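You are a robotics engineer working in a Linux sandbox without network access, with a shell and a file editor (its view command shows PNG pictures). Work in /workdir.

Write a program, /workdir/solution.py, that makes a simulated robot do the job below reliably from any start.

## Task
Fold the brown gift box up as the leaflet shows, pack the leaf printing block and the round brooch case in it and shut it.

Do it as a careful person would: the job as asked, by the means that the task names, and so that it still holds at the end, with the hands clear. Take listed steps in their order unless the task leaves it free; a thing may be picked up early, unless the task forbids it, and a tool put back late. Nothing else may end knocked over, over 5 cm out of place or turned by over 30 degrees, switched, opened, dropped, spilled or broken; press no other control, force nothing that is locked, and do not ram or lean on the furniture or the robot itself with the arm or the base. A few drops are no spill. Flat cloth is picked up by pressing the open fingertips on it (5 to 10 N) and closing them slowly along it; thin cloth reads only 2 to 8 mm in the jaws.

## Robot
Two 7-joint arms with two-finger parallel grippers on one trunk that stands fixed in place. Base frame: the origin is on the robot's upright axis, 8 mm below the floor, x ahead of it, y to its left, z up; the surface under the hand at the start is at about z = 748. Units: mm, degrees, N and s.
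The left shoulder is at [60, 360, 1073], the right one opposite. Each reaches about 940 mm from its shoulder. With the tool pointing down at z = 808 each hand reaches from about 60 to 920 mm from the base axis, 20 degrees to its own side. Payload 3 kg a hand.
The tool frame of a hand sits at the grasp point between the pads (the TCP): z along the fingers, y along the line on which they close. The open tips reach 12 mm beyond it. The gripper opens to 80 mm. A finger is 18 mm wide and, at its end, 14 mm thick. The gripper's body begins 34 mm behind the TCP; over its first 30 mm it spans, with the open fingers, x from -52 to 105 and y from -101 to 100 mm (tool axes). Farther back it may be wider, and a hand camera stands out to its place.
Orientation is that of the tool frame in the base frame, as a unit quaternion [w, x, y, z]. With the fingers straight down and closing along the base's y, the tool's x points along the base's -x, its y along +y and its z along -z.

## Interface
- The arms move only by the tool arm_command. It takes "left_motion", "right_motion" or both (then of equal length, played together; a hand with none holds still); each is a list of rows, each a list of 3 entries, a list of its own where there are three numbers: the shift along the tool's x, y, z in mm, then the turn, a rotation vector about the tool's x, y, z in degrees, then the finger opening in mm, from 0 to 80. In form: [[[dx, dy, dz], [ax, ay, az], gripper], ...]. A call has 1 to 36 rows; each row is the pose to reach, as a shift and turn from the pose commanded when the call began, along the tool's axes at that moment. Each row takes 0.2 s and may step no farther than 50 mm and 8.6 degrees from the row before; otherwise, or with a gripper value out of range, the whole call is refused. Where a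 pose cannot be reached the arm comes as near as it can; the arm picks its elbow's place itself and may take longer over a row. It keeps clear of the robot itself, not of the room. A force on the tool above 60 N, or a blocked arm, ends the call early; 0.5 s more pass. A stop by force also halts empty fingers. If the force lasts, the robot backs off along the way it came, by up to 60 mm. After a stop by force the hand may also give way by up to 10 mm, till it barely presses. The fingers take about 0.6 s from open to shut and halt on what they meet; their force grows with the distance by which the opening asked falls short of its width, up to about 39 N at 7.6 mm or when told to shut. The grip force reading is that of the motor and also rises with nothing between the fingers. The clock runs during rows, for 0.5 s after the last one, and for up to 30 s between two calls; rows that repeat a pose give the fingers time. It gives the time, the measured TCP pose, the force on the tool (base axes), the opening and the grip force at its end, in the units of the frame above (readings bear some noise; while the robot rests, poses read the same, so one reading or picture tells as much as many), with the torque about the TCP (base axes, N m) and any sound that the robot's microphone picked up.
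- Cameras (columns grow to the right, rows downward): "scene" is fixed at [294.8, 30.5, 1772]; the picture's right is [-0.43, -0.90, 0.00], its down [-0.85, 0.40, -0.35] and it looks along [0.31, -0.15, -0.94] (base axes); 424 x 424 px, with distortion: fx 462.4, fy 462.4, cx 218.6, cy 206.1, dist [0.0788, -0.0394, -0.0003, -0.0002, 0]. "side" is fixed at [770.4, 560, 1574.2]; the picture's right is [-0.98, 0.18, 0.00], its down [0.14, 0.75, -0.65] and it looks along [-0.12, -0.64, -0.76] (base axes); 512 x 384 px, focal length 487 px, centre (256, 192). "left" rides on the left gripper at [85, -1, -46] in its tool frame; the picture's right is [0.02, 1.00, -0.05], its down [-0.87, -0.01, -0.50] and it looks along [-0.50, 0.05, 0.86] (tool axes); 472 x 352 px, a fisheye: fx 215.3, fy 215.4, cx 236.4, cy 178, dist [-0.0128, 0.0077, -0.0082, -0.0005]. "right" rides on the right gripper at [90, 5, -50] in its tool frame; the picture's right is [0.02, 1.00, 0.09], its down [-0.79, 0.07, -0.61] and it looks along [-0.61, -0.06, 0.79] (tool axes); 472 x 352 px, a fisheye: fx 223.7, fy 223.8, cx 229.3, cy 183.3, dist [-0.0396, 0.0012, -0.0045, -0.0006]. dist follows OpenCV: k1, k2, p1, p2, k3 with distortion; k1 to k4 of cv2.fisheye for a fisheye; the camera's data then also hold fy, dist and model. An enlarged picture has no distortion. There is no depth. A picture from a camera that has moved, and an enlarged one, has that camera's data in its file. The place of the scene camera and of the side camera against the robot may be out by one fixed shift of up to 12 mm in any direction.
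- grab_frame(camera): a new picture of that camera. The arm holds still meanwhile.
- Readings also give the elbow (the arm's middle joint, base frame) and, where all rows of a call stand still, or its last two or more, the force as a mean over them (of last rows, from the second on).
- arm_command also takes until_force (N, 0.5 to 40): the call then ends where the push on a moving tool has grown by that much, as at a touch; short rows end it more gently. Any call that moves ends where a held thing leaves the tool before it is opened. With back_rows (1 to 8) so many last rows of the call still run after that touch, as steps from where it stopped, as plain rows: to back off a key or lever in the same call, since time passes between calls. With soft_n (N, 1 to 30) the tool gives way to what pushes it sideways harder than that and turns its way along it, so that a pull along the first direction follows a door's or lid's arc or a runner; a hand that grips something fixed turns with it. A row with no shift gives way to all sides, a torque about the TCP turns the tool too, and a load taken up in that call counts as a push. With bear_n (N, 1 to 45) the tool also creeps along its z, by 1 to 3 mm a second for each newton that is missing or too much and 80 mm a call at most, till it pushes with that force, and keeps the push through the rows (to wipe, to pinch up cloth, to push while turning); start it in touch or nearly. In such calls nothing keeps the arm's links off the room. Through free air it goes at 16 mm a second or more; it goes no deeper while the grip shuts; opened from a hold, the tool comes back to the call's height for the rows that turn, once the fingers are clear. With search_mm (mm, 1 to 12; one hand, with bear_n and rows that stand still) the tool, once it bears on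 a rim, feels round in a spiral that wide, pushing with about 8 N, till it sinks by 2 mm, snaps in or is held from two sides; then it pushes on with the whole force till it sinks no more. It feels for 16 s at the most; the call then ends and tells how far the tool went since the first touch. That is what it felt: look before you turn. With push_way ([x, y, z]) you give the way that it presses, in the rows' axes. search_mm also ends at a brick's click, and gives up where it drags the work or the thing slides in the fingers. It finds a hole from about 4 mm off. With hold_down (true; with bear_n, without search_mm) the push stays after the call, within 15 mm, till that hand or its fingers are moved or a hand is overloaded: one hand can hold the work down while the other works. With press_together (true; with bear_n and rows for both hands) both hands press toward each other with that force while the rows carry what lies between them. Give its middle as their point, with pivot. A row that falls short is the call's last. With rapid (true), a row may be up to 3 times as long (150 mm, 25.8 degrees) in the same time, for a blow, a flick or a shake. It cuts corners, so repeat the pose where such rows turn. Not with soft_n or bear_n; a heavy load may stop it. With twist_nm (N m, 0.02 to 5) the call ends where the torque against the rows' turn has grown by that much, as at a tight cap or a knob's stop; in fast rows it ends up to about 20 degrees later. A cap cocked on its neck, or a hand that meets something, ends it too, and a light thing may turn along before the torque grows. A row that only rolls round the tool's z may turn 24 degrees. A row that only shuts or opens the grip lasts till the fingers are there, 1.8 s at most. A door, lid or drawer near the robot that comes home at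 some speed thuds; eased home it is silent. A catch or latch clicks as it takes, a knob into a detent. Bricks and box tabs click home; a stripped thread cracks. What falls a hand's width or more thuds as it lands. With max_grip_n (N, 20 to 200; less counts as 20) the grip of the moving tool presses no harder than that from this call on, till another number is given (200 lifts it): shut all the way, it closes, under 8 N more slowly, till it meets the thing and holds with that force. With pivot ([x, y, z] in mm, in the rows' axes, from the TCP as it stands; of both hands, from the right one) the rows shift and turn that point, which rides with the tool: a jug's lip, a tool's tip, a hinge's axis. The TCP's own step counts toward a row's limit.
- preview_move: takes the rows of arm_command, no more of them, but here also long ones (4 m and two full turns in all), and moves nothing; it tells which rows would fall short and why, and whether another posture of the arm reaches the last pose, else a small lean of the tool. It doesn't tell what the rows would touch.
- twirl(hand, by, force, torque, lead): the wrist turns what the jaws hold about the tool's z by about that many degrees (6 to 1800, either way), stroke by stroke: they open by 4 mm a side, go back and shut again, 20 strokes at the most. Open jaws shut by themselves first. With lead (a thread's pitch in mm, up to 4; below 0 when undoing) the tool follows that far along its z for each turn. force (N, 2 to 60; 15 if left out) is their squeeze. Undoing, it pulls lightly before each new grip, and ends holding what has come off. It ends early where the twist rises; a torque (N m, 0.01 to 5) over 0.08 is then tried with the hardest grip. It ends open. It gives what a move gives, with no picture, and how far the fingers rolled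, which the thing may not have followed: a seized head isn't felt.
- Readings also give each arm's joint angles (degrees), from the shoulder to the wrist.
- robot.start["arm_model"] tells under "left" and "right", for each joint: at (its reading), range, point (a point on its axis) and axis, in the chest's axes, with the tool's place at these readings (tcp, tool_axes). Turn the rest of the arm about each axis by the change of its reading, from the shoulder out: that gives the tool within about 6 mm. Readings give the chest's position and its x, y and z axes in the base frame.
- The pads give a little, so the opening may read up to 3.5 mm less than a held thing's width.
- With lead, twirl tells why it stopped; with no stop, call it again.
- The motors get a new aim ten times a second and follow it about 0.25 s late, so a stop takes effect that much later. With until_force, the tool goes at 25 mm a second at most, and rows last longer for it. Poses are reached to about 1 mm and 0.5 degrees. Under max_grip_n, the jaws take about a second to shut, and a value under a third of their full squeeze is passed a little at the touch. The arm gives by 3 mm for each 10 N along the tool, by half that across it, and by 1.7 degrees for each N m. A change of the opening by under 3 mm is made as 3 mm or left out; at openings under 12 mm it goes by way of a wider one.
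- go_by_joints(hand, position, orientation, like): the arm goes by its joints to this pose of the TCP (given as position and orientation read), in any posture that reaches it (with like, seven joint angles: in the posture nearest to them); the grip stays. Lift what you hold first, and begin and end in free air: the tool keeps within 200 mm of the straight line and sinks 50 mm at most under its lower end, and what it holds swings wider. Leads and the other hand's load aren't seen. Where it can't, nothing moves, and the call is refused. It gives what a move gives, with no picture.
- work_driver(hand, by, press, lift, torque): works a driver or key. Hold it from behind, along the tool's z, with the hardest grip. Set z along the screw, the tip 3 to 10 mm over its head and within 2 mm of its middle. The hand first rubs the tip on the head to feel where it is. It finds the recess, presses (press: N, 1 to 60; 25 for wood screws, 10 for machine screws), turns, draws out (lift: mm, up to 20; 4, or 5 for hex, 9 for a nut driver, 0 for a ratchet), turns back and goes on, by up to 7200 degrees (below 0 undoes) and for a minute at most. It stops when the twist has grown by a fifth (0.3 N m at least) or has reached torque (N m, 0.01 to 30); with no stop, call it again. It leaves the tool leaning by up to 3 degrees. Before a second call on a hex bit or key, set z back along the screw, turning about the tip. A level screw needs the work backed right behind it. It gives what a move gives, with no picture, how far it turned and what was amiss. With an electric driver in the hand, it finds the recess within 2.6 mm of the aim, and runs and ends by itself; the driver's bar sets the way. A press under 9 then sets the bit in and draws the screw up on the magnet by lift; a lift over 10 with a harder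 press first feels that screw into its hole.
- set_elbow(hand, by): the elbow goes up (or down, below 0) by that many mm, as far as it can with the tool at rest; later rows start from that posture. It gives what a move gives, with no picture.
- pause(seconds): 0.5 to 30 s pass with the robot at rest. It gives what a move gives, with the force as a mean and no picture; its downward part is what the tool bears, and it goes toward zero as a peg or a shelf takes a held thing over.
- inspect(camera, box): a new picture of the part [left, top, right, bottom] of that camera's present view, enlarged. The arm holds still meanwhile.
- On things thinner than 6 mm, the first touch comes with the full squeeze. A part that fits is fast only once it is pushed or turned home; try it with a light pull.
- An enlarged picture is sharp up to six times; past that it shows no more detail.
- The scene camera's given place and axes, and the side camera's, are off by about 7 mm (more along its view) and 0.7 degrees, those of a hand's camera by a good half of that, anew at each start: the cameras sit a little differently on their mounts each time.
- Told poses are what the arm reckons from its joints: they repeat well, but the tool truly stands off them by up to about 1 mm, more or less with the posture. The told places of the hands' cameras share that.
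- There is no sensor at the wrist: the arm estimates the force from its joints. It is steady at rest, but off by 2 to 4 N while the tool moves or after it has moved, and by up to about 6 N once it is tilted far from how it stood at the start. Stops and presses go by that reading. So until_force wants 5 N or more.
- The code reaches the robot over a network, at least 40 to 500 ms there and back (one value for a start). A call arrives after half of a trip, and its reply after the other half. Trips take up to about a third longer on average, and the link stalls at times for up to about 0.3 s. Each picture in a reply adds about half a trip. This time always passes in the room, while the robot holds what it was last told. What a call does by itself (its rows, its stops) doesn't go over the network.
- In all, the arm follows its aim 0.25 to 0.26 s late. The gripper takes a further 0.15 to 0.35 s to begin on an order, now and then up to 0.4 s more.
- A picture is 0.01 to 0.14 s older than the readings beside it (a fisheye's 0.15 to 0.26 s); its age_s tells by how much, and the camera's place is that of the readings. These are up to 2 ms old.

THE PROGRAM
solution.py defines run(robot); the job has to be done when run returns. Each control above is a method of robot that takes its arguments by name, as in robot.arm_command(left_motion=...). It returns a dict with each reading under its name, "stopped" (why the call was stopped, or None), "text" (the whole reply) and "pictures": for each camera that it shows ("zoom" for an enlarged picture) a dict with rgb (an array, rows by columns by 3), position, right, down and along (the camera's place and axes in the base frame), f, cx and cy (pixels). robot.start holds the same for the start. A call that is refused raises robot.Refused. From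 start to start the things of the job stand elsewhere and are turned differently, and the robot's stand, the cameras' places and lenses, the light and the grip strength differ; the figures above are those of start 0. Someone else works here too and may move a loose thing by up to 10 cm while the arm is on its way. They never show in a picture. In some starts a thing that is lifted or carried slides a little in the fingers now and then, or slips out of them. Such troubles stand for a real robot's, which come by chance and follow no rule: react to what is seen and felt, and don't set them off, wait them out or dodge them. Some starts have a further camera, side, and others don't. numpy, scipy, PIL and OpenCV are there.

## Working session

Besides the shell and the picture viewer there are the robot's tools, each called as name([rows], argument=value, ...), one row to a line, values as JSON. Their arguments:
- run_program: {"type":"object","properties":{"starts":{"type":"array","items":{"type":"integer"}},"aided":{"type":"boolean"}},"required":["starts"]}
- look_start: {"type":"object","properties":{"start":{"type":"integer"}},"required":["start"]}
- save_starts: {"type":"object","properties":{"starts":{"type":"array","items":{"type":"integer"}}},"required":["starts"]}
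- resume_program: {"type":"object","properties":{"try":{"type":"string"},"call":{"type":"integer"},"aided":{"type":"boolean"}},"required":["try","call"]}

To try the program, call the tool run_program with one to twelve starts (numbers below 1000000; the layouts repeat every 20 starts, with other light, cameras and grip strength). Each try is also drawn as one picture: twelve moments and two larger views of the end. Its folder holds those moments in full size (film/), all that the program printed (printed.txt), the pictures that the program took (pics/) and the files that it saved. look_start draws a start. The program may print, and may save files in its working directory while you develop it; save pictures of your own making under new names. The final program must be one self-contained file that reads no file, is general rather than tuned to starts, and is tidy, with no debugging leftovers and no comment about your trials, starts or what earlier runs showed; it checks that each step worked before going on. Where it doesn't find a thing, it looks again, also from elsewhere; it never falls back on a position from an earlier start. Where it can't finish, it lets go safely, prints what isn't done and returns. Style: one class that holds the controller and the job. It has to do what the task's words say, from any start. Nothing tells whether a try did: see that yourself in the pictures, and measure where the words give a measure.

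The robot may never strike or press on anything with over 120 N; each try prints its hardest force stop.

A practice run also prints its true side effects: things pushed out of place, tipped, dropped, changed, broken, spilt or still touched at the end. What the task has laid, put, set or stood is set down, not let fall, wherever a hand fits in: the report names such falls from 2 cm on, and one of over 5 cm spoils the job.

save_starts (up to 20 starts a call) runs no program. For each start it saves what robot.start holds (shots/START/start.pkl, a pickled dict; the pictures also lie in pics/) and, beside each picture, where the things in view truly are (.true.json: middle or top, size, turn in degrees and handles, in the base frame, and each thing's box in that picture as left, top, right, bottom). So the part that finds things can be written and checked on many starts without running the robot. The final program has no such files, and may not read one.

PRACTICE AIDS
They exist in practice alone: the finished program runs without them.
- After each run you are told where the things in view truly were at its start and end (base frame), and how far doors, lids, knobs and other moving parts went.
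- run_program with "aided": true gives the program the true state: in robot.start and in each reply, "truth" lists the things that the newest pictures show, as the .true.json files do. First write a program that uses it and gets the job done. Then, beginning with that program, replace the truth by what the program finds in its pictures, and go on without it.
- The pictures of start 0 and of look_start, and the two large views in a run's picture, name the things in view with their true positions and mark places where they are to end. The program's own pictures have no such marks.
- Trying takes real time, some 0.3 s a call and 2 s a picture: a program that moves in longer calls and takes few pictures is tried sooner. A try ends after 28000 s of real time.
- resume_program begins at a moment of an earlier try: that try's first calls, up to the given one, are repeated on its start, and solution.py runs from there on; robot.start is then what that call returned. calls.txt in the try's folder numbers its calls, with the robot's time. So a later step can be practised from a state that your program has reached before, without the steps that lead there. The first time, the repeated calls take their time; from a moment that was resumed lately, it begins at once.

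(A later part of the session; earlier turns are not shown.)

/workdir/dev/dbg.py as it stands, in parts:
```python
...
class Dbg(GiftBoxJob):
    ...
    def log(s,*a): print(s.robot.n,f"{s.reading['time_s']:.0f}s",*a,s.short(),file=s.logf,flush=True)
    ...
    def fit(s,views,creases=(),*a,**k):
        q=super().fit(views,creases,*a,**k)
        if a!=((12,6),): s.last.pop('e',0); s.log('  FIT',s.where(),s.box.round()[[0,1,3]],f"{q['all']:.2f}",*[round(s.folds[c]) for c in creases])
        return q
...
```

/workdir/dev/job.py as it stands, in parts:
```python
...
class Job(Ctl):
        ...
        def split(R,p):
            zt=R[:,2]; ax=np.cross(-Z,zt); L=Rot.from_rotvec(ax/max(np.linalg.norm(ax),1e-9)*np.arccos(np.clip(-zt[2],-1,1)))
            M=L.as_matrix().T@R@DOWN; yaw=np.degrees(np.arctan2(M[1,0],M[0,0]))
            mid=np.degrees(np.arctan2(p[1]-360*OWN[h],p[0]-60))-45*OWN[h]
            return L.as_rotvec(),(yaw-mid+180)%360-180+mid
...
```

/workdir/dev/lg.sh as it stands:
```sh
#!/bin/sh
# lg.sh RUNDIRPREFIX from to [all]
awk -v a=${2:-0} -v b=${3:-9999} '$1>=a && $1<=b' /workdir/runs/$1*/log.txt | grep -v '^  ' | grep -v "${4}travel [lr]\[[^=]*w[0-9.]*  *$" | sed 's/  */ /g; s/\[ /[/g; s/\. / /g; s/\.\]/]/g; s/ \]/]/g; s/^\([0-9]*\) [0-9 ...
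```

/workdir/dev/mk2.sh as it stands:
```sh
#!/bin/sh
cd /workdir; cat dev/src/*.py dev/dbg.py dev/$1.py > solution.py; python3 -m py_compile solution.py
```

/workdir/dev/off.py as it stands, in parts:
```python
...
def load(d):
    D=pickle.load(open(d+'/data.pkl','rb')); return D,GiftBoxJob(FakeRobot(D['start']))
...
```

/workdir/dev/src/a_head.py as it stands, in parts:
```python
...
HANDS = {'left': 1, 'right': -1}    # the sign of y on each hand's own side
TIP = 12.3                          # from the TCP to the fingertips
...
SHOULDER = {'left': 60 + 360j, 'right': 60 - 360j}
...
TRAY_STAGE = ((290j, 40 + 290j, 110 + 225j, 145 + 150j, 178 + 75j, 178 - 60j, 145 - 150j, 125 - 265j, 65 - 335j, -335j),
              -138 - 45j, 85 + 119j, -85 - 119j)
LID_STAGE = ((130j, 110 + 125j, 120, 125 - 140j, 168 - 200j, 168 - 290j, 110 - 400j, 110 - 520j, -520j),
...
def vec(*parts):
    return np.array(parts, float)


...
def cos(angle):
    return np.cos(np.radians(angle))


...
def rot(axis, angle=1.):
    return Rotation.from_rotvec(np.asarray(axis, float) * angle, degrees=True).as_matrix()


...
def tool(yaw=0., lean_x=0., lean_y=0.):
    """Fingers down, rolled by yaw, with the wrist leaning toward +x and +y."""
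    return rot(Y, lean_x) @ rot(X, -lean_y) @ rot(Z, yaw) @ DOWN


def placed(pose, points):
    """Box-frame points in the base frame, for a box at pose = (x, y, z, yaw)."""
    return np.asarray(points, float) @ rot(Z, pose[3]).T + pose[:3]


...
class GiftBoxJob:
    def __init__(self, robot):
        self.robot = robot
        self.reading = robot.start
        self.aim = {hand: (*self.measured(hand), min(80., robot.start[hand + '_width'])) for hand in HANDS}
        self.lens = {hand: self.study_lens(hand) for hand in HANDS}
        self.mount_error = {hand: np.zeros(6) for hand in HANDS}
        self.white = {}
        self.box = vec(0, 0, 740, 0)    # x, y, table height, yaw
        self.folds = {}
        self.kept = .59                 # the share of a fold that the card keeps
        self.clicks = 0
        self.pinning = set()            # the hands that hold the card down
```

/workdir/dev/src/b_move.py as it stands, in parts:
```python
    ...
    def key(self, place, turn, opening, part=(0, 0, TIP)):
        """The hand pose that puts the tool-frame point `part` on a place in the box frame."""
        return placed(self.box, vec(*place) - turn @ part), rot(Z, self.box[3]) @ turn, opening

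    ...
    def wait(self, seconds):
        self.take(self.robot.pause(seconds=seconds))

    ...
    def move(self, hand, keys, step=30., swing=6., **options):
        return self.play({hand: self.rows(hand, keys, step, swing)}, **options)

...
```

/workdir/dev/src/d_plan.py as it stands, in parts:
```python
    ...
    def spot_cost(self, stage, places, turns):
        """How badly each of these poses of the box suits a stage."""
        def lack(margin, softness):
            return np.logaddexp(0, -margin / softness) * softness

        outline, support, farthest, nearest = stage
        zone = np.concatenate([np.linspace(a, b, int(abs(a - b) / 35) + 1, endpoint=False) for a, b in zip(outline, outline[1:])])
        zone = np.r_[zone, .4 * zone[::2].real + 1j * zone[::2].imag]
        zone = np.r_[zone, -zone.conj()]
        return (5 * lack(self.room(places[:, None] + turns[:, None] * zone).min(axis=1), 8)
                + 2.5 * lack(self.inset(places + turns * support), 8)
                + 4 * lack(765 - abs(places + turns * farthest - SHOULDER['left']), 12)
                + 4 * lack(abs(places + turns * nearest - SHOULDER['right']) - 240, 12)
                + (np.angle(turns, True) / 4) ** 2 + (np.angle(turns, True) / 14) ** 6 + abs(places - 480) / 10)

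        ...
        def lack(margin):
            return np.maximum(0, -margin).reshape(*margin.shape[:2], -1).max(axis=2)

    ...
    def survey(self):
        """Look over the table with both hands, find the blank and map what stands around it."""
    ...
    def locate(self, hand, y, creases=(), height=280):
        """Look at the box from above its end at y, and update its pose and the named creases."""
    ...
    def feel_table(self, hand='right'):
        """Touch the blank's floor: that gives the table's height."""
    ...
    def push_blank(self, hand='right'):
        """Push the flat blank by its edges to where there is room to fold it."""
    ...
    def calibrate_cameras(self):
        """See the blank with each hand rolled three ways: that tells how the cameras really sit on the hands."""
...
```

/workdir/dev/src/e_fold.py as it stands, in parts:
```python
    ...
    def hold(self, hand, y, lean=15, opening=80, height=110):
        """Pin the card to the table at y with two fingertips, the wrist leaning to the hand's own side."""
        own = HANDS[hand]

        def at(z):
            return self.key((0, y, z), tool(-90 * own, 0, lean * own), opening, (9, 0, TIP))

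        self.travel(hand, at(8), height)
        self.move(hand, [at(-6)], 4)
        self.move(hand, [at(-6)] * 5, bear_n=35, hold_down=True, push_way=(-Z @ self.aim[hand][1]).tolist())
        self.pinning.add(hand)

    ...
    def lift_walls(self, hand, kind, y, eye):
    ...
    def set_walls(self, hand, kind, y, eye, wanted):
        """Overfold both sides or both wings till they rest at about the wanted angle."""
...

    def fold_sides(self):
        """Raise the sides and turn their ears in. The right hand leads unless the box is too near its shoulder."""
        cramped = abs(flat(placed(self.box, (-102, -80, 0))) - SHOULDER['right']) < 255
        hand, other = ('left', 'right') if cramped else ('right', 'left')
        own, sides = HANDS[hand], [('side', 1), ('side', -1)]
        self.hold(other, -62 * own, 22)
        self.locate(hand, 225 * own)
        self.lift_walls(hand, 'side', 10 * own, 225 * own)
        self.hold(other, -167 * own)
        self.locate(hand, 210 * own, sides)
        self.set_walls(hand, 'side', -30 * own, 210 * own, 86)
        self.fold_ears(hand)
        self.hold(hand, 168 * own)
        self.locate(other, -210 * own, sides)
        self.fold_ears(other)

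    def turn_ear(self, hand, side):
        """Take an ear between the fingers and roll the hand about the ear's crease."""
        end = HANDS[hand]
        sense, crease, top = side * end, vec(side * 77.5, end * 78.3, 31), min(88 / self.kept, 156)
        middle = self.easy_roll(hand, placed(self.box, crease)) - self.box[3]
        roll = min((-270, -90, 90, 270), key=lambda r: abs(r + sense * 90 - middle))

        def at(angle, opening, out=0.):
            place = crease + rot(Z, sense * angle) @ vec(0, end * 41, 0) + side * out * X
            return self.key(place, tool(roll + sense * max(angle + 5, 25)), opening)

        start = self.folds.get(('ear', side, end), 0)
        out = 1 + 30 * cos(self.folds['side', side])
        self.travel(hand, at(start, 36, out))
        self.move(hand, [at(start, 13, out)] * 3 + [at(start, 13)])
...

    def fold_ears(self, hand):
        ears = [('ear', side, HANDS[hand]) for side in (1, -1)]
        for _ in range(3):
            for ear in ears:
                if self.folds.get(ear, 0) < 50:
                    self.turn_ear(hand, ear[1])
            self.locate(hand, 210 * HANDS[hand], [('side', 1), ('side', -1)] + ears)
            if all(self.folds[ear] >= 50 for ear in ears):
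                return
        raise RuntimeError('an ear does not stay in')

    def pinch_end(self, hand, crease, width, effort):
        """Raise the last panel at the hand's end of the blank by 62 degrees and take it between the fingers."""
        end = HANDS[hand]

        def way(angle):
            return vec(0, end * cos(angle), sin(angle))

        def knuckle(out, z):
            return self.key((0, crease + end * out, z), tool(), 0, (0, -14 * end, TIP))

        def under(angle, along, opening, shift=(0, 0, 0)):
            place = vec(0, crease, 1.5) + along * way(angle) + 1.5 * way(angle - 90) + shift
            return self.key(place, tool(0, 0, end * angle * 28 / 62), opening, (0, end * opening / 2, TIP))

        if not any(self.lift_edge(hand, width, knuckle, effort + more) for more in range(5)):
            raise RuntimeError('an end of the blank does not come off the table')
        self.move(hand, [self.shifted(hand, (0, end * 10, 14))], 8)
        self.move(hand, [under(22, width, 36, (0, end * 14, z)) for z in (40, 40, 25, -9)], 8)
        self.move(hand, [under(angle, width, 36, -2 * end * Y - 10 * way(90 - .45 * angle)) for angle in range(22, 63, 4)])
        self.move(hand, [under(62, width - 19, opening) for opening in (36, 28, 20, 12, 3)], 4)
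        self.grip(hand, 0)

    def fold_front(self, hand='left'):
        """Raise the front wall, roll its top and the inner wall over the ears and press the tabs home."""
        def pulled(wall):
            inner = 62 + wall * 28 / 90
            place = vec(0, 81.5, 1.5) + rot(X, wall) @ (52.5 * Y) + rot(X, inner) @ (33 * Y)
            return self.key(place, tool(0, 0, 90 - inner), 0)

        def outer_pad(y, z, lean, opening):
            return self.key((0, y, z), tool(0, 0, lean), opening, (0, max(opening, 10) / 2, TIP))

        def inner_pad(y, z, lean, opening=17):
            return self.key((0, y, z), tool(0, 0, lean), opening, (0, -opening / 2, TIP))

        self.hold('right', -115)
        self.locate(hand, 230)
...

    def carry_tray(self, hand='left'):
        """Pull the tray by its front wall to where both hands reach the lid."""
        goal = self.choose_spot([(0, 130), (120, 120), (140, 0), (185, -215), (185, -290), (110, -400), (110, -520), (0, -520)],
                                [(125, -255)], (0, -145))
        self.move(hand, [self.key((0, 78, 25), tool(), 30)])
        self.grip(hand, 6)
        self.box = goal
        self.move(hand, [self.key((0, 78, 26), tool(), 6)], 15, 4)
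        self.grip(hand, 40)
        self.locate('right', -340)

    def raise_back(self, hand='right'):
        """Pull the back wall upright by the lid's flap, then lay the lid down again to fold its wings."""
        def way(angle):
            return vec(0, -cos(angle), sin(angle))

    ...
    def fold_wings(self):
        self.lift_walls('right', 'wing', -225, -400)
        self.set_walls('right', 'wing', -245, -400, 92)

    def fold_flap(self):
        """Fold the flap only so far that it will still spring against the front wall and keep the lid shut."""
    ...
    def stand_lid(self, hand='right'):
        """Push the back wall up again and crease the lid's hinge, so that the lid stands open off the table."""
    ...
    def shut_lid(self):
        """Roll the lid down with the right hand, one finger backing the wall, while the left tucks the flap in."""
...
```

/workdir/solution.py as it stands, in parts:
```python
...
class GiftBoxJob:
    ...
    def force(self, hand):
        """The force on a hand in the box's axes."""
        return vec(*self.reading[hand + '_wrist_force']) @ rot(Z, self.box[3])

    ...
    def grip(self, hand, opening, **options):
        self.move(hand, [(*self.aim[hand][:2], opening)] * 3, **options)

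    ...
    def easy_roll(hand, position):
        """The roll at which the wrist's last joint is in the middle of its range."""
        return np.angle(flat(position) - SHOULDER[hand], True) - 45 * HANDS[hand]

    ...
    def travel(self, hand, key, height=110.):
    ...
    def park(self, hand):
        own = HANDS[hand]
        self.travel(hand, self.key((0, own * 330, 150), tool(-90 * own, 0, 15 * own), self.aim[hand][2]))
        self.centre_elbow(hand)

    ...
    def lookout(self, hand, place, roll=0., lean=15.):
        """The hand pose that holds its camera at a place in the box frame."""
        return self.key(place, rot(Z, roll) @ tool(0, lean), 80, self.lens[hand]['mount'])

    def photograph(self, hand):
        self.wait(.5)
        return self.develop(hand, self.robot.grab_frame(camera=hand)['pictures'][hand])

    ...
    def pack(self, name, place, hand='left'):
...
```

```bash
cd /workdir && for r in 017 018 019 020 021; do echo == $r; cat runs/${r}_start4/log.txt runs/${r}_start4/printed.txt 2>/dev/null | grep -E 'wt=|iw=|heard' | sed 's/  */ /g' | cut -c1-140 | tail -14; done; python3 - <<'E'
import pickle
D=pickle.load(open('runs/041_start35/data.pkl','rb'))
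for v in D['views'][::-1]:
    if 'inner wall' in v['T'] and 'wall top' in v['T']: print(v['T']['inner wall'],v['T']['wall top']); break
E
```

```text
== 017
52 lifted 187s [ 0.5 173.7 51.7] F[0.7 5.1 2.2] w0.0 wt=16 iw=45
53 rest 189s [ -0.3 208.4 18.1] F[-0.6 0.3 0.9] w0.0 wt=6 iw=20
54 push 192s [ -0.1 162.2 66.9] F[-0. 3.7 -0.2] w9.9 fw=15 wt=19 iw=49 bw=2 [434,-231,738,-171,t2]
55 push 194s [ -0.2 133.2 69.3] F[1. 0.8 1.4] w40.3 fw=45 iw=58 bw=0 [434,-231,736,-171,t0]
56 push 196s [ -0.4 105.2 62.2] F[-0.2 0.7 3.7] w48.3 fw=66 wt=20 iw=66
57 roll 198s [-0.2 85.7 64. ] F[1.4 1.1 1.4] w48.3 Lfe=88 Rfe=88 fw=85 wt=18 iw=59
58 roll 199s [-0.7 65.8 61.3] F[-0.5 2.5 2.7] w48.3 Lfe=106 Rfe=106 fw=93 wt=21 iw=65
59 roll 201s [-0.5 64.6 62.5] F[-1.2 3.1 13.3] w42.2 Lfe=100 Rfe=100 fw=92 wt=19 iw=75
60 roll 203s [-0.4 64.6 59.9] F[-1.9 2. 25.4] w35.3 Ls=82 Rs=82 Lfe=95 Rfe=95 fw=91 wt=5 iw=102
61 roll 205s [ 0.5 68.3 44.3] F[-4.2 11.7 33.4] w29.6 Ls=84 Rs=84 Lfe=91 Rfe=91 wt=27 iw=108
63 pinch 207s [ 0.6 72.9 39.3] F[-0.4 4.6 22.5] w21.7 Ls=86 Rs=86 Lfe=90 Rfe=90 fw=89 wt=37 iw=116
64 pinch 209s [ 0.7 76.3 34.1] F[ 0.6 2.2 11.9] w13.3 Ls=87 Rs=87 fw=90 wt=49 iw=122
65 pinch 211s [ 0.6 78.6 31.5] F[0.4 1.8 7.8] w9.1 wt=57
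66 open 213s fw=89 wt=47 iw=113
== 018
66 open 212s [-0.8 77.6 30.6] F[ 0.8 -3. -0.1] w14.4 Ls=88 Rs=88 Lfe=90 Rfe=90 Lbe=87 Rbe=86 fw=90 wt=53 iw=119 [434,-231,736,-171,t0]
67 down 214s [-1. 77.7 25.9] F[-0.2 -2.1 2.6] w14.4 iw=121
70 down 217s [-0.8 77.1 21. ] F[-2.2 0.4 15.2] w14.1 wt=58 iw=116
71 down 218s [-0.4 76.5 20.5] F[-3.3 1.9 18.4] w14.1 wt=65 iw=109
72 down 219s [-0.4 76.3 20.1] F[-3.8 1.7 24.2] w14.1 wt=69 iw=105
74 open 223s [-0.7 78.5 20.7] F[ 0.4 -2.1 1.2] w29.6 fw=89 wt=67 iw=100
75 up 225s [-1.4 73.3 73.8] F[ 1.8 -22. -15.6] w33.1 fw=90 wt=63 iw=116 bw=20 [435,-235,764,-171,t20]
== 019
66 open 213s [-0.8 77.3 23.6] F[-1.9 -1.6 3.6] w16.3 Ls=88 Rs=88 Rfe=90 Lbe=87 Rbe=86 fw=90 wt=51 iw=122 [434,-231,736,-171,t0]
67 pinch 214s [-0.3 77.4 22.4] F[-0.6 1.8 0.7] w10.6 wt=56
68 down 215s [-0.3 77.5 22.2] F[-2.3 4.8 8.2] w10.6 wt=57 iw=120
69 down 216s [-0.2 77.7 21.4] F[-3.2 10.1 16. ] w10.6 wt=58
70 down 218s [-0.1 77.6 21.2] F[-3.7 9.9 23.4] w10.6 iw=119
71 down 219s [ 0.1 77.4 20.7] F[-5.6 13.2 31.4] w11.0 wt=62 iw=115 [435,-231,736,-171,t0]
72 open 221s [-0.3 77.2 24.5] F[-0.7 -2.4 -1.8] w30.8 fw=89 wt=57 iw=107 bw=1 [435,-231,737,-171,t1]
74 up 226s [ 0.3 77.3 92.4] F[ 0.3 2. -2.4] w30.4 wt=46 iw=105 bw=-1 [433,-221,798,-171,t4]
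76 end 230s fw=88 wt=43 bw=2 lid=2 [330,63,843,108,t24]
== 020
66 open 213s [-1. 78. 23.8] F[-1.2 -2.3 3.6] w16.3 Ls=88 Rs=88 Rfe=90 Lbe=87 Rbe=86 fw=90 wt=52 iw=121 [434,-231,736,-171,t0]
67 pinch 214s [-0.5 77.9 22.3] F[ 0.3 -4.1 0.2] w9.9 wt=57
69 down 217s [ 0.2 78.2 21.1] F[-0.9 4.2 15.2] w9.9 wt=60 iw=119 [435,-231,736,-171,t0]
70 down 219s [ 0.4 78.1 20.7] F[-2.7 5.6 26.4] w10.3 wt=63 iw=115
71 down 220s [ 0.2 78. 20.4] F[-4.9 6.2 32.6] w10.6 wt=68 iw=111
== 021
66 open 213s [-1.2 80.3 25.4] F[-1.4 -2.6 4.1] w17.5 Ls=88 Rs=88 Rfe=90 Lbe=87 Rbe=86 fw=90 wt=54 iw=122 [434,-231,736,-171,t0]
67 down 214s [-0.9 80.7 21.4] F[-0.2 -4.7 7.5] w17.5 wt=56
68 down 215s [-0.8 81.2 20.9] F[-1.6 2.8 21.2] w17.1 wt=63 iw=116
69 down 216s [-1. 81.3 20.1] F[-5.1 4.2 23.7] w17.5 wt=72 iw=108
 >> 70 heard: click, click
70 down 218s [-0.9 81.5 19.4] F[-5. 5.1 27.6] w17.9 Ls=89 Rs=89 wt=80 iw=101
71 down 218s [-0.7 81. 18.9] F[-5.3 8.1 32.1] w17.5 wt=84 iw=97
72 wait 224s [-0.5 81. 18.1] F[-4.6 6.6 29.9] w17.5 wt=92 iw=88 [435,-231,736,-171,t0]
73 rel 226s [-1.1 81.6 22.7] F[-1.1 0.4 -1.9] w17.5 fw=90 wt=91 bw=2 [435,-231,738,-171,t2]
{'name': 'brown gift box inner wall', 'centre': [441.0, 3.0, 746.0], 'handles': [[438.0, 18.0, 746.0]], 'moves': 'turns', 'axis': [0.99, 0.17, 0.0], 'pivot': [445.0, -21.0, 746.0], 'now': 0.6, 'shut_open': [90.0, 0.0]} {'name': 'brown gift box wall top', 'centre': [446.0, -25.0, 746.0], 'moves': 'turns', 'axis': [0.99, 0.17, 0.0], 'pivot': [447.0, -28.0, 746.0], 'now': 0.2, 'shut_open': [90.0, 0.0]}
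```

```bash
cd /workdir
cat > dev/m6.py <<'E'
RESUME=('041_start35',212)
def main(j):
    h='left'
    def mid(y,z,lean,g): return j.key((0,y,z),tool(0,0,lean),g)
    def rep(): T=j.robot.T; j.log('REP',j.reading['left_finger_force'],[T[k]['now'] for k in ('front wall','wall top','inner wall') if k in T])
    rep()
    for g in (5,0):
        j.move(h,[mid(78,16,0,g)]*4); rep()
    j.wait(4); rep()
    for z in (12,8,4,0):
        j.move(h,[mid(78,z,0,0)],2); rep()
    j.move(h,[mid(78,12,0,30)]*3); rep()
E
dev/mk2.sh m6
```

```text
(no output)
```

resume_program(try="041_start35", call=212, aided=true)

```text
start 35: the program ran to its end; ended at 579 s after 9 calls; force stops 0; side effects: gift box back is still touched; picture: runs/042_start35/film.png
truly, at the start (base frame, mm): brown gift box middle [494.0, 13.0, 746.0], turned -134.0 degrees; leaf printing block middle [563.0, 298.0, 766.0], turned 80.0 degrees; brown gift box inside top [495.0, 12.0, 748.0], turned -134.0 degrees; round brooch case middle [595.0, 192.0, 765.0], turned -64.0 degrees; brown gift box back wall middle [570.0, -62.0, 746.0], turned to -0.0 degrees (shut 90.0, open 0.0); brown gift box right back ear middle [499.0, -133.0, 746.0], turned to 0.0 degrees (shut 90.0, open 0.0); brown gift box lid middle [642.0, -132.0, 746.0], turned to 0.0 degrees (shut 90.0, open 0.0); brown gift box right lid wing middle [580.0, -199.0, 746.0], turned to 0.0 degrees (shut 90.0, open 0.0); brown gift box right side middle [423.0, -59.0, 746.0], turned to -0.0 degrees (shut 90.0, open 0.0); brown gift box left back ear middle [640.0, 11.0, 746.0], turned to 0.0 degrees (shut 90.0, open 0.0); brown gift box left lid wing middle [708.0, -70.0, 746.0], turned to 0.0 degrees (shut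 90.0, open 0.0); brown gift box left side middle [565.0, 85.0, 746.0], turned to -0.0 degrees (shut 90.0, open 0.0); goods board middle [572.0, 255.0, 751.0], turned 30.0 degrees; brown gift box lid flap middle [711.0, -200.0, 746.0], turned to 0.0 degrees (shut 90.0, open 0.0); brown gift box front wall middle [418.0, 87.0, 746.0], turned to -0.0 degrees (shut 90.0, open 0.0); brown gift box right front ear middle [346.0, 16.0, 746.0], turned to -0.0 degrees (shut 90.0, open 0.0)
truly, at the end (base frame, mm): brown gift box middle [474.0, -163.0, 746.0], turned -171.0 degrees; leaf printing block middle [563.0, 298.0, 766.0], turned 80.0 degrees; brown gift box inside top [474.0, -165.0, 748.0], turned -171.0 degrees; round brooch case middle [595.0, 192.0, 765.0], turned -64.0 degrees; brown gift box front wall middle [461.0, -82.0, 771.0], turned to 89.5 degrees (shut 90.0, open 0.0); brown gift box inner wall middle [462.0, -89.0, 772.0], turned to 99.6 degrees (shut 90.0, open 0.0); brown gift box back wall middle [490.0, -268.0, 746.0], turned to -0.0 degrees (shut 90.0, open 0.0); brown gift box wall top middle [462.0, -86.0, 796.0], turned to 79.4 degrees (shut 90.0, open 0.0); brown gift box right front ear middle [414.0, -93.0, 772.0], turned to 89.6 degrees (shut 90.0, open 0.0); brown gift box left front ear middle [509.0, -78.0, 772.0], turned to 89.6 degrees (shut 90.0, open 0.0); brown gift box left back ear middle [535.0, -236.0, 771.0], turned to 83.3 degrees (shut 90.0, open 0.0); brown gift box right back ear middle [437.0, -254.0, 771.0], turned to 77.9 degrees (shut 90.0, open 0.0); brown gift box lid middle [505.0, -368.0, 747.0], turned to 0.3 degrees (shut 90.0, open 0.0); brown gift box right side middle [398.0, -175.0, 771.0], turned to 88.8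 degrees (shut 90.0, open 0.0); brown gift box left side middle [550.0, -151.0, 771.0], turned to 88.8 degrees (shut 90.0, open 0.0); brown gift box left lid wing middle [596.0, -357.0, 747.0], turned to 0.2 degrees (shut 90.0, open 0.0)
truly, parts that move: brown gift box back wall turns from 90 (shut) to 0 (open) degrees: -0 at the start, -1.4 to 5.9 on the way, -0 at the end; brown gift box right back ear turns from 90 (shut) to 0 (open) degrees: 0 at the start, -16.7 to 145.9 on the way, 77.9 at the end; brown gift box lid turns from 90 (shut) to 0 (open) degrees: 0 at the start, 0 to 1.1 on the way, 0.3 at the end; brown gift box right lid wing turns from 90 (shut) to 0 (open) degrees: 0 at the start, 0 to 0.3 on the way, 0.3 at the end; brown gift box right side turns from 90 (shut) to 0 (open) degrees: -0 at the start, -0 to 144.6 on the way, 88.8 at the end; brown gift box left back ear turns from 90 (shut) to 0 (open) degrees: 0 at the start, -14.5 to 148.2 on the way, 83.3 at the end; brown gift box left lid wing turns from 90 (shut) to 0 (open) degrees: 0 at the start, 0 to 0.2 on the way, 0.2 at the end; brown gift box left side turns from 90 (shut) to 0 (open) degrees: -0 at the start, -0 to 143.7 on the way, 88.8 at the end
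```

```bash
cd /workdir; dev/lg.sh 042 213
```

```text
213 wait Ls=88 Rs=88 Lfe=90 Rfe=90 Lbe=83 Rbe=78 fw=90 wt=70 iw=110 err[-2.4 0.6 -0.7 -0.2]
213 REP 9.3 [90.0, 69.6, 110.4] 
214 l[0.3 77.6 17.8] F[-1 3 6] w9.3 
214 REP 14 [90.0, 69.7, 110.3] 
215 l[0.3 77.5 17.8] F[-1 3 6] w9.3 
215 REP 21.1 [90.1, 69.7, 110.3] 
216 wait l[0.3 77.5 17.8] F[-1 3 5] w9.3 
216 REP 21 [90.2, 69.7, 110.3] 
217 l[0.3 77.3 17.7] F[-3 6 15] w9.3 
217 REP 21 [90.3, 69.8, 110.3] 
218 l[0.5 77.3 16.9] F[-4 6 22] w9.3 wt=74 iw=106
218 REP 21.6 [90.3, 74.1, 106.1] 
219 l[0.7 76.9 15.7] F[-4 8 28] w9.6 heard: click, click wt=80 iw=100
219 REP 20.7 [90.4, 80.0, 100.4] 
220 l[1.5 76.6 12.4] F[-3 7 29] w9.6 
220 REP 20.9 [90.0, 80.0, 100.4] 
221 l[0.5 77.4 11.7] F[0 0 1] w30.3 
221 REP 0 [89.5, 79.4, 99.6] 
```

```bash
cd /workdir
python3 - <<'E'
p='dev/src/a_head.py'; s=open(p).read()
s=s.replace("85 + 119j, -85 - 119j)","85 + 119j, -100 - 95j)")
open(p,'w').write(s)
p='dev/src/d_plan.py'; s=open(p).read()
s=s.replace("4 * lack(abs(places + turns * nearest - SHOULDER['right']) - 240, 12)","8 * lack(abs(places + turns * nearest - SHOULDER['right']) - 232, 9)")
open(p,'w').write(s)

p='dev/src/e_fold.py'; s=open(p).read()
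s=s.replace('''        self.move(hand, [at(-6)] * 5, bear_n=35, hold_down=True, push_way=(-Z @ self.aim[hand][1]).tolist())
''','''        self.move(hand, [at(3 - 9 * 34 / np.clip(self.force(hand)[2], 20, 34))], 4)
''')
a=s.index("    def fold_sides(self):"); b=s.index("    def fold_ears(")
s=s[:a]+'''    def fold_sides(self):
        self.hold('left', 62, 22)
        self.locate('right', -225)
        self.lift_walls('right', 'side', -10, -225)
        self.hold('left', 167)
        self.locate('right', -210, [('side', 1), ('side', -1)])
        self.set_walls('right', 'side', 30, -210, 85)

    def turn_ear(self, hand, side):
        """Take an ear between the fingers and roll the hand about the ear's crease."""
        end = HANDS[hand]
        sense, crease, top = side * end, vec(side * 76.8, end * 78.3, 31), min(88 / self.kept, 156)
        middle = self.easy_roll(hand, placed(self.box, crease)) - self.box[3]
        roll = min((-270, -90, 90, 270), key=lambda r: abs(r + sense * 78 - middle))

        def at(angle, opening, out=0.):
            place = crease + rot(Z, sense * angle) @ vec(0, end * 41, 0) + side * out * X
            return self.key(place, tool(roll + sense * angle), opening)

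        start = self.folds.get(('ear', side, end), 0)
        out = 1 + 35 * cos(self.folds['side', side])
        self.travel(hand, at(start, 40, out + 2))
        self.move(hand, [at(start, 14, out)] * 2 + [at(start, 0, out / 2)] * 4)
        self.move(hand, [at(angle, 0) for angle in np.linspace(start, top, 21)], swing=8.5)
        self.wait(6)
        self.move(hand, [at(angle, 0) for angle in np.linspace(top, 85, 10)], swing=8.5)
        self.grip(hand, 30)
        self.folds['ear', side, end] = 86

'''+s[b:]
s=s.replace('''        ears = [('ear', side, HANDS[hand]) for side in (1, -1)]
        for _ in range(3):''','''        ears = [('ear', side, HANDS[hand]) for side in (1, -1)]
        if hand == 'left':
            self.hold('right', -168)
            self.locate(hand, 210, [('side', 1), ('side', -1)])
        for _ in range(3):''')
s=s.replace('''        self.move(hand, [under(22, width, 36, (0, end * 14, z)) for z in (40, 40, 25, -9)], 8)
        self.move(hand, [under(angle, width, 36, -2 * end * Y - 10 * way(90 - .45 * angle)) for angle in range(22, 63, 4)])
        self.move(hand, [under(62, width - 19, opening) for opening in (36, 28, 20, 12, 3)], 4)
''','''        self.move(hand, [under(22, width, width + 8, (0, end * 9, z)) for z in (40, 40, 40, 25, -7)], 8)
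        self.move(hand, [under(angle, width, width + 8, -2 * end * Y - 10 * way(90 - .45 * angle)) for angle in range(22, 63, 4)])
        self.move(hand, [under(62, width - 19, opening) for opening in (44, 36, 28, 20, 12, 3)], 4)
''')
a=s.index("        self.clicks = 0\n"); b=s.index("    def carry_tray(")
s=s[:a]+'''        for opening in (18, 12, 0):
            self.move(hand, [outer_pad(83, 16, 0, opening)] * 3, 2)

    def lock_front(self, hand='left'):
        """Drag the pinched inner wall down, then press on the wall's top with the palm till both tabs click home."""
        def inner_pad(y, z, lean, opening):
            return self.key((0, y, z), tool(0, 0, lean), opening, (0, -max(opening, 10) / 2, TIP))

        for more, opening in ((0, 16), (2, 13), (4, 16), (4, 11)):
            self.move(hand, [inner_pad(73, 15, 0, 0)] * 4 + [inner_pad(73, -more, 0, 0)], 2)
            self.move(hand, [inner_pad(73, 10, 0, 0)] + [inner_pad(73, 10, 0, opening)] * 3, 4)
            for y, z, lean in ((75, 4, -2), (76, -1, -4), (77, -5, -6), (78, -8, -8), (78, -10 - more, -10)):
                if self.force(hand)[2] < 40:
                    self.move(hand, [inner_pad(y, z, lean, opening)], 2)
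            self.wait(5)
            self.move(hand, [inner_pad(73, 8, 0, opening)], 4)
            if self.clicks >= 2:
                break
        else:
            raise RuntimeError('the tabs do not click')
        self.move(hand, [inner_pad(63, 8, 0, 30)] * 3, 4)
        self.folds.update({name: 90 for name in ('front', 'top', 'inner', ('side', 1), ('side', -1), ('ear', 1, 1), ('ear', -1, 1))})

'''+s[b:]
s=s.replace('''        def inner_pad(y, z, lean, opening=17):
            return self.key((0, y, z), tool(0, 0, lean), opening, (0, -opening / 2, TIP))

''','').replace('"""Raise the front wall, roll its top and the inner wall over the ears and press the tabs home."""','"""Pull the front wall up, then roll its top and the inner wall over the ears."""')
s=s.replace('''        self.grip(hand, 6)
        self.box = goal
        self.move(hand, [self.key((0, 78, 26), tool(), 6)], 15, 4)''','''        self.grip(hand, 4)
        self.park('right')
        self.box = goal
        self.move(hand, [self.key((0, 78, 26), tool(), 4)], 15, 4)''')
open(p,'w').write(s)
E
cat > dev/m2.py <<'E'
RESUME=None
FROM='survey'; TO=None
def main(j):
    steps='survey() feel_table() push_blank() calibrate_cameras() fold_sides() fold_ears("right") fold_ears("left") fold_front() lock_front() carry_tray() raise_back() fold_wings() fold_flap() stand_lid() pack("block",(0,-25)) pack("case",(0,33)) shut_lid()'.split()
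    a=[s.startswith(FROM) for s in steps].index(True)
    for s in steps[a:]:
        if TO and s.startswith(TO): return
        j.log('STEP',s); eval('j.'+s)
    j.park('left'); j.park('right'); j.wait(10)
    j.travel('right',j.lookout('right',(-150,0,250),0,-10)); j.fit([j.photograph('right')],['lid'])
E
cat > dev/mk.sh <<'E'
#!/bin/sh
# mk.sh [RUNDIR CALL FROM [TO]]
cd /workdir; cat dev/src/*.py dev/dbg.py dev/m2.py > solution.py
[ -n "$2" ] && echo "RESUME=('$1',$2); FROM='$3'; TO='$4'" >> solution.py
python3 -m py_compile solution.py
E
chmod +x dev/mk.sh; dev/mk.sh 041_start35 212 lock_front
```

```text
(no output)
```

resume_program(try="041_start35", call=212, aided=true)

```text
start 35: the program ran to its end; ended at 585 s after 11 calls; force stops 0; side effects: gift box back is still touched; picture: runs/043_start35/film.png
truly, at the start (base frame, mm): brown gift box middle [494.0, 13.0, 746.0], turned -134.0 degrees; leaf printing block middle [563.0, 298.0, 766.0], turned 80.0 degrees; brown gift box inside top [495.0, 12.0, 748.0], turned -134.0 degrees; round brooch case middle [595.0, 192.0, 765.0], turned -64.0 degrees; brown gift box back wall middle [570.0, -62.0, 746.0], turned to -0.0 degrees (shut 90.0, open 0.0); brown gift box right back ear middle [499.0, -133.0, 746.0], turned to 0.0 degrees (shut 90.0, open 0.0); brown gift box lid middle [642.0, -132.0, 746.0], turned to 0.0 degrees (shut 90.0, open 0.0); brown gift box right lid wing middle [580.0, -199.0, 746.0], turned to 0.0 degrees (shut 90.0, open 0.0); brown gift box right side middle [423.0, -59.0, 746.0], turned to -0.0 degrees (shut 90.0, open 0.0); brown gift box left back ear middle [640.0, 11.0, 746.0], turned to 0.0 degrees (shut 90.0, open 0.0); brown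 gift box left lid wing middle [708.0, -70.0, 746.0], turned to 0.0 degrees (shut 90.0, open 0.0); brown gift box left side middle [565.0, 85.0, 746.0], turned to -0.0 degrees (shut 90.0, open 0.0); goods board middle [572.0, 255.0, 751.0], turned 30.0 degrees; brown gift box lid flap middle [711.0, -200.0, 746.0], turned to 0.0 degrees (shut 90.0, open 0.0); brown gift box front wall middle [418.0, 87.0, 746.0], turned to -0.0 degrees (shut 90.0, open 0.0); brown gift box right front ear middle [346.0, 16.0, 746.0], turned to -0.0 degrees (shut 90.0, open 0.0)
truly, at the end (base frame, mm): brown gift box middle [473.0, -162.0, 746.0], turned -171.0 degrees; leaf printing block middle [563.0, 298.0, 766.0], turned 80.0 degrees; brown gift box inside top [473.0, -164.0, 748.0], turned -171.0 degrees; round brooch case middle [595.0, 192.0, 765.0], turned -64.0 degrees; brown gift box inner wall middle [461.0, -88.0, 771.0], turned to 85.0 degrees (shut 90.0, open 0.0); brown gift box front wall middle [460.0, -81.0, 771.0], turned to 89.4 degrees (shut 90.0, open 0.0); brown gift box back wall middle [490.0, -267.0, 746.0], turned to -0.0 degrees (shut 90.0, open 0.0); brown gift box wall top middle [461.0, -84.0, 795.0], turned to 94.2 degrees (shut 90.0, open 0.0); brown gift box right front ear middle [414.0, -92.0, 771.0], turned to 89.6 degrees (shut 90.0, open 0.0); brown gift box left back ear middle [534.0, -235.0, 771.0], turned to 83.3 degrees (shut 90.0, open 0.0); brown gift box right back ear middle [437.0, -253.0, 771.0], turned to 77.9 degrees (shut 90.0, open 0.0); brown gift box lid middle [505.0, -367.0, 747.0], turned to 0.3 degrees (shut 90.0, open 0.0); brown gift box right side middle [397.0, -174.0, 771.0], turned to 89.7 degrees (shut 90.0, open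 0.0); brown gift box left side middle [549.0, -150.0, 771.0], turned to 89.7 degrees (shut 90.0, open 0.0); brown gift box left lid wing middle [596.0, -356.0, 747.0], turned to 0.2 degrees (shut 90.0, open 0.0); brown gift box right lid wing middle [416.0, -384.0, 747.0], turned to 0.3 degrees (shut 90.0, open 0.0)
truly, parts that move: brown gift box back wall turns from 90 (shut) to 0 (open) degrees: -0 at the start, -0 to -0 on the way, -0 at the end; brown gift box right back ear turns from 90 (shut) to 0 (open) degrees: 0 at the start, 0 to 77.9 on the way, 77.9 at the end; brown gift box lid turns from 90 (shut) to 0 (open) degrees: 0 at the start, 0 to 0.3 on the way, 0.3 at the end; brown gift box right lid wing turns from 90 (shut) to 0 (open) degrees: 0 at the start, 0 to 0.3 on the way, 0.3 at the end; brown gift box right side turns from 90 (shut) to 0 (open) degrees: -0 at the start, -0 to 89.7 on the way, 89.7 at the end; brown gift box left back ear turns from 90 (shut) to 0 (open) degrees: 0 at the start, 0 to 83.3 on the way, 83.3 at the end; brown gift box left lid wing turns from 90 (shut) to 0 (open) degrees: 0 at the start, 0 to 0.2 on the way, 0.2 at the end; brown gift box left side turns from 90 (shut) to 0 (open) degrees: -0 at the start, -0 to 89.7 on the way, 89.7 at the end
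EXC 223 TypeError('GiftBoxJob.choose_spot() takes 2 positional arguments but 4 were given')
```

```bash
cd /workdir; C=125 dev/lg.sh 043 214
```

```text
214 lock_front l[1.7 76.8 12.6] F[-3 8 28] w9.3 heard: click, click wt=80 iw=100
215 lock_front l[0.5 80.4 10.3] F[-2 -1 0] w16.5 iw=99
216 lock_front l[0.2 81.5 7.4] F[-3 -1 6] w16.8 wt=81
217 lock_front l[0.9 81.5 6.8] F[-6 2 16] w16.8 wt=84 iw=96
218 lock_front l[1.1 81.9 5.7] F[-4 4 23] w17.1 Ls=90 Rs=90 wt=93 iw=88
219 lock_front l[1.7 82.1 5.9] F[-6 5 28] w17.7 
220 lock_front l[1.7 81.6 6.1] F[-5 7 33] w16.8 
221 wait l[1.7 81.6 6.1] F[-5 6 32] w16.8 
222 lock_front l[0.1 80.8 8.2] F[-1 0 -0] w16.5 wt=94 iw=85
223 lock_front l[0.3 77.9 7.4] F[-1 1 0] w30.6 
223 STEP carry_tray() 
223 Traceback (most recent call last):
```

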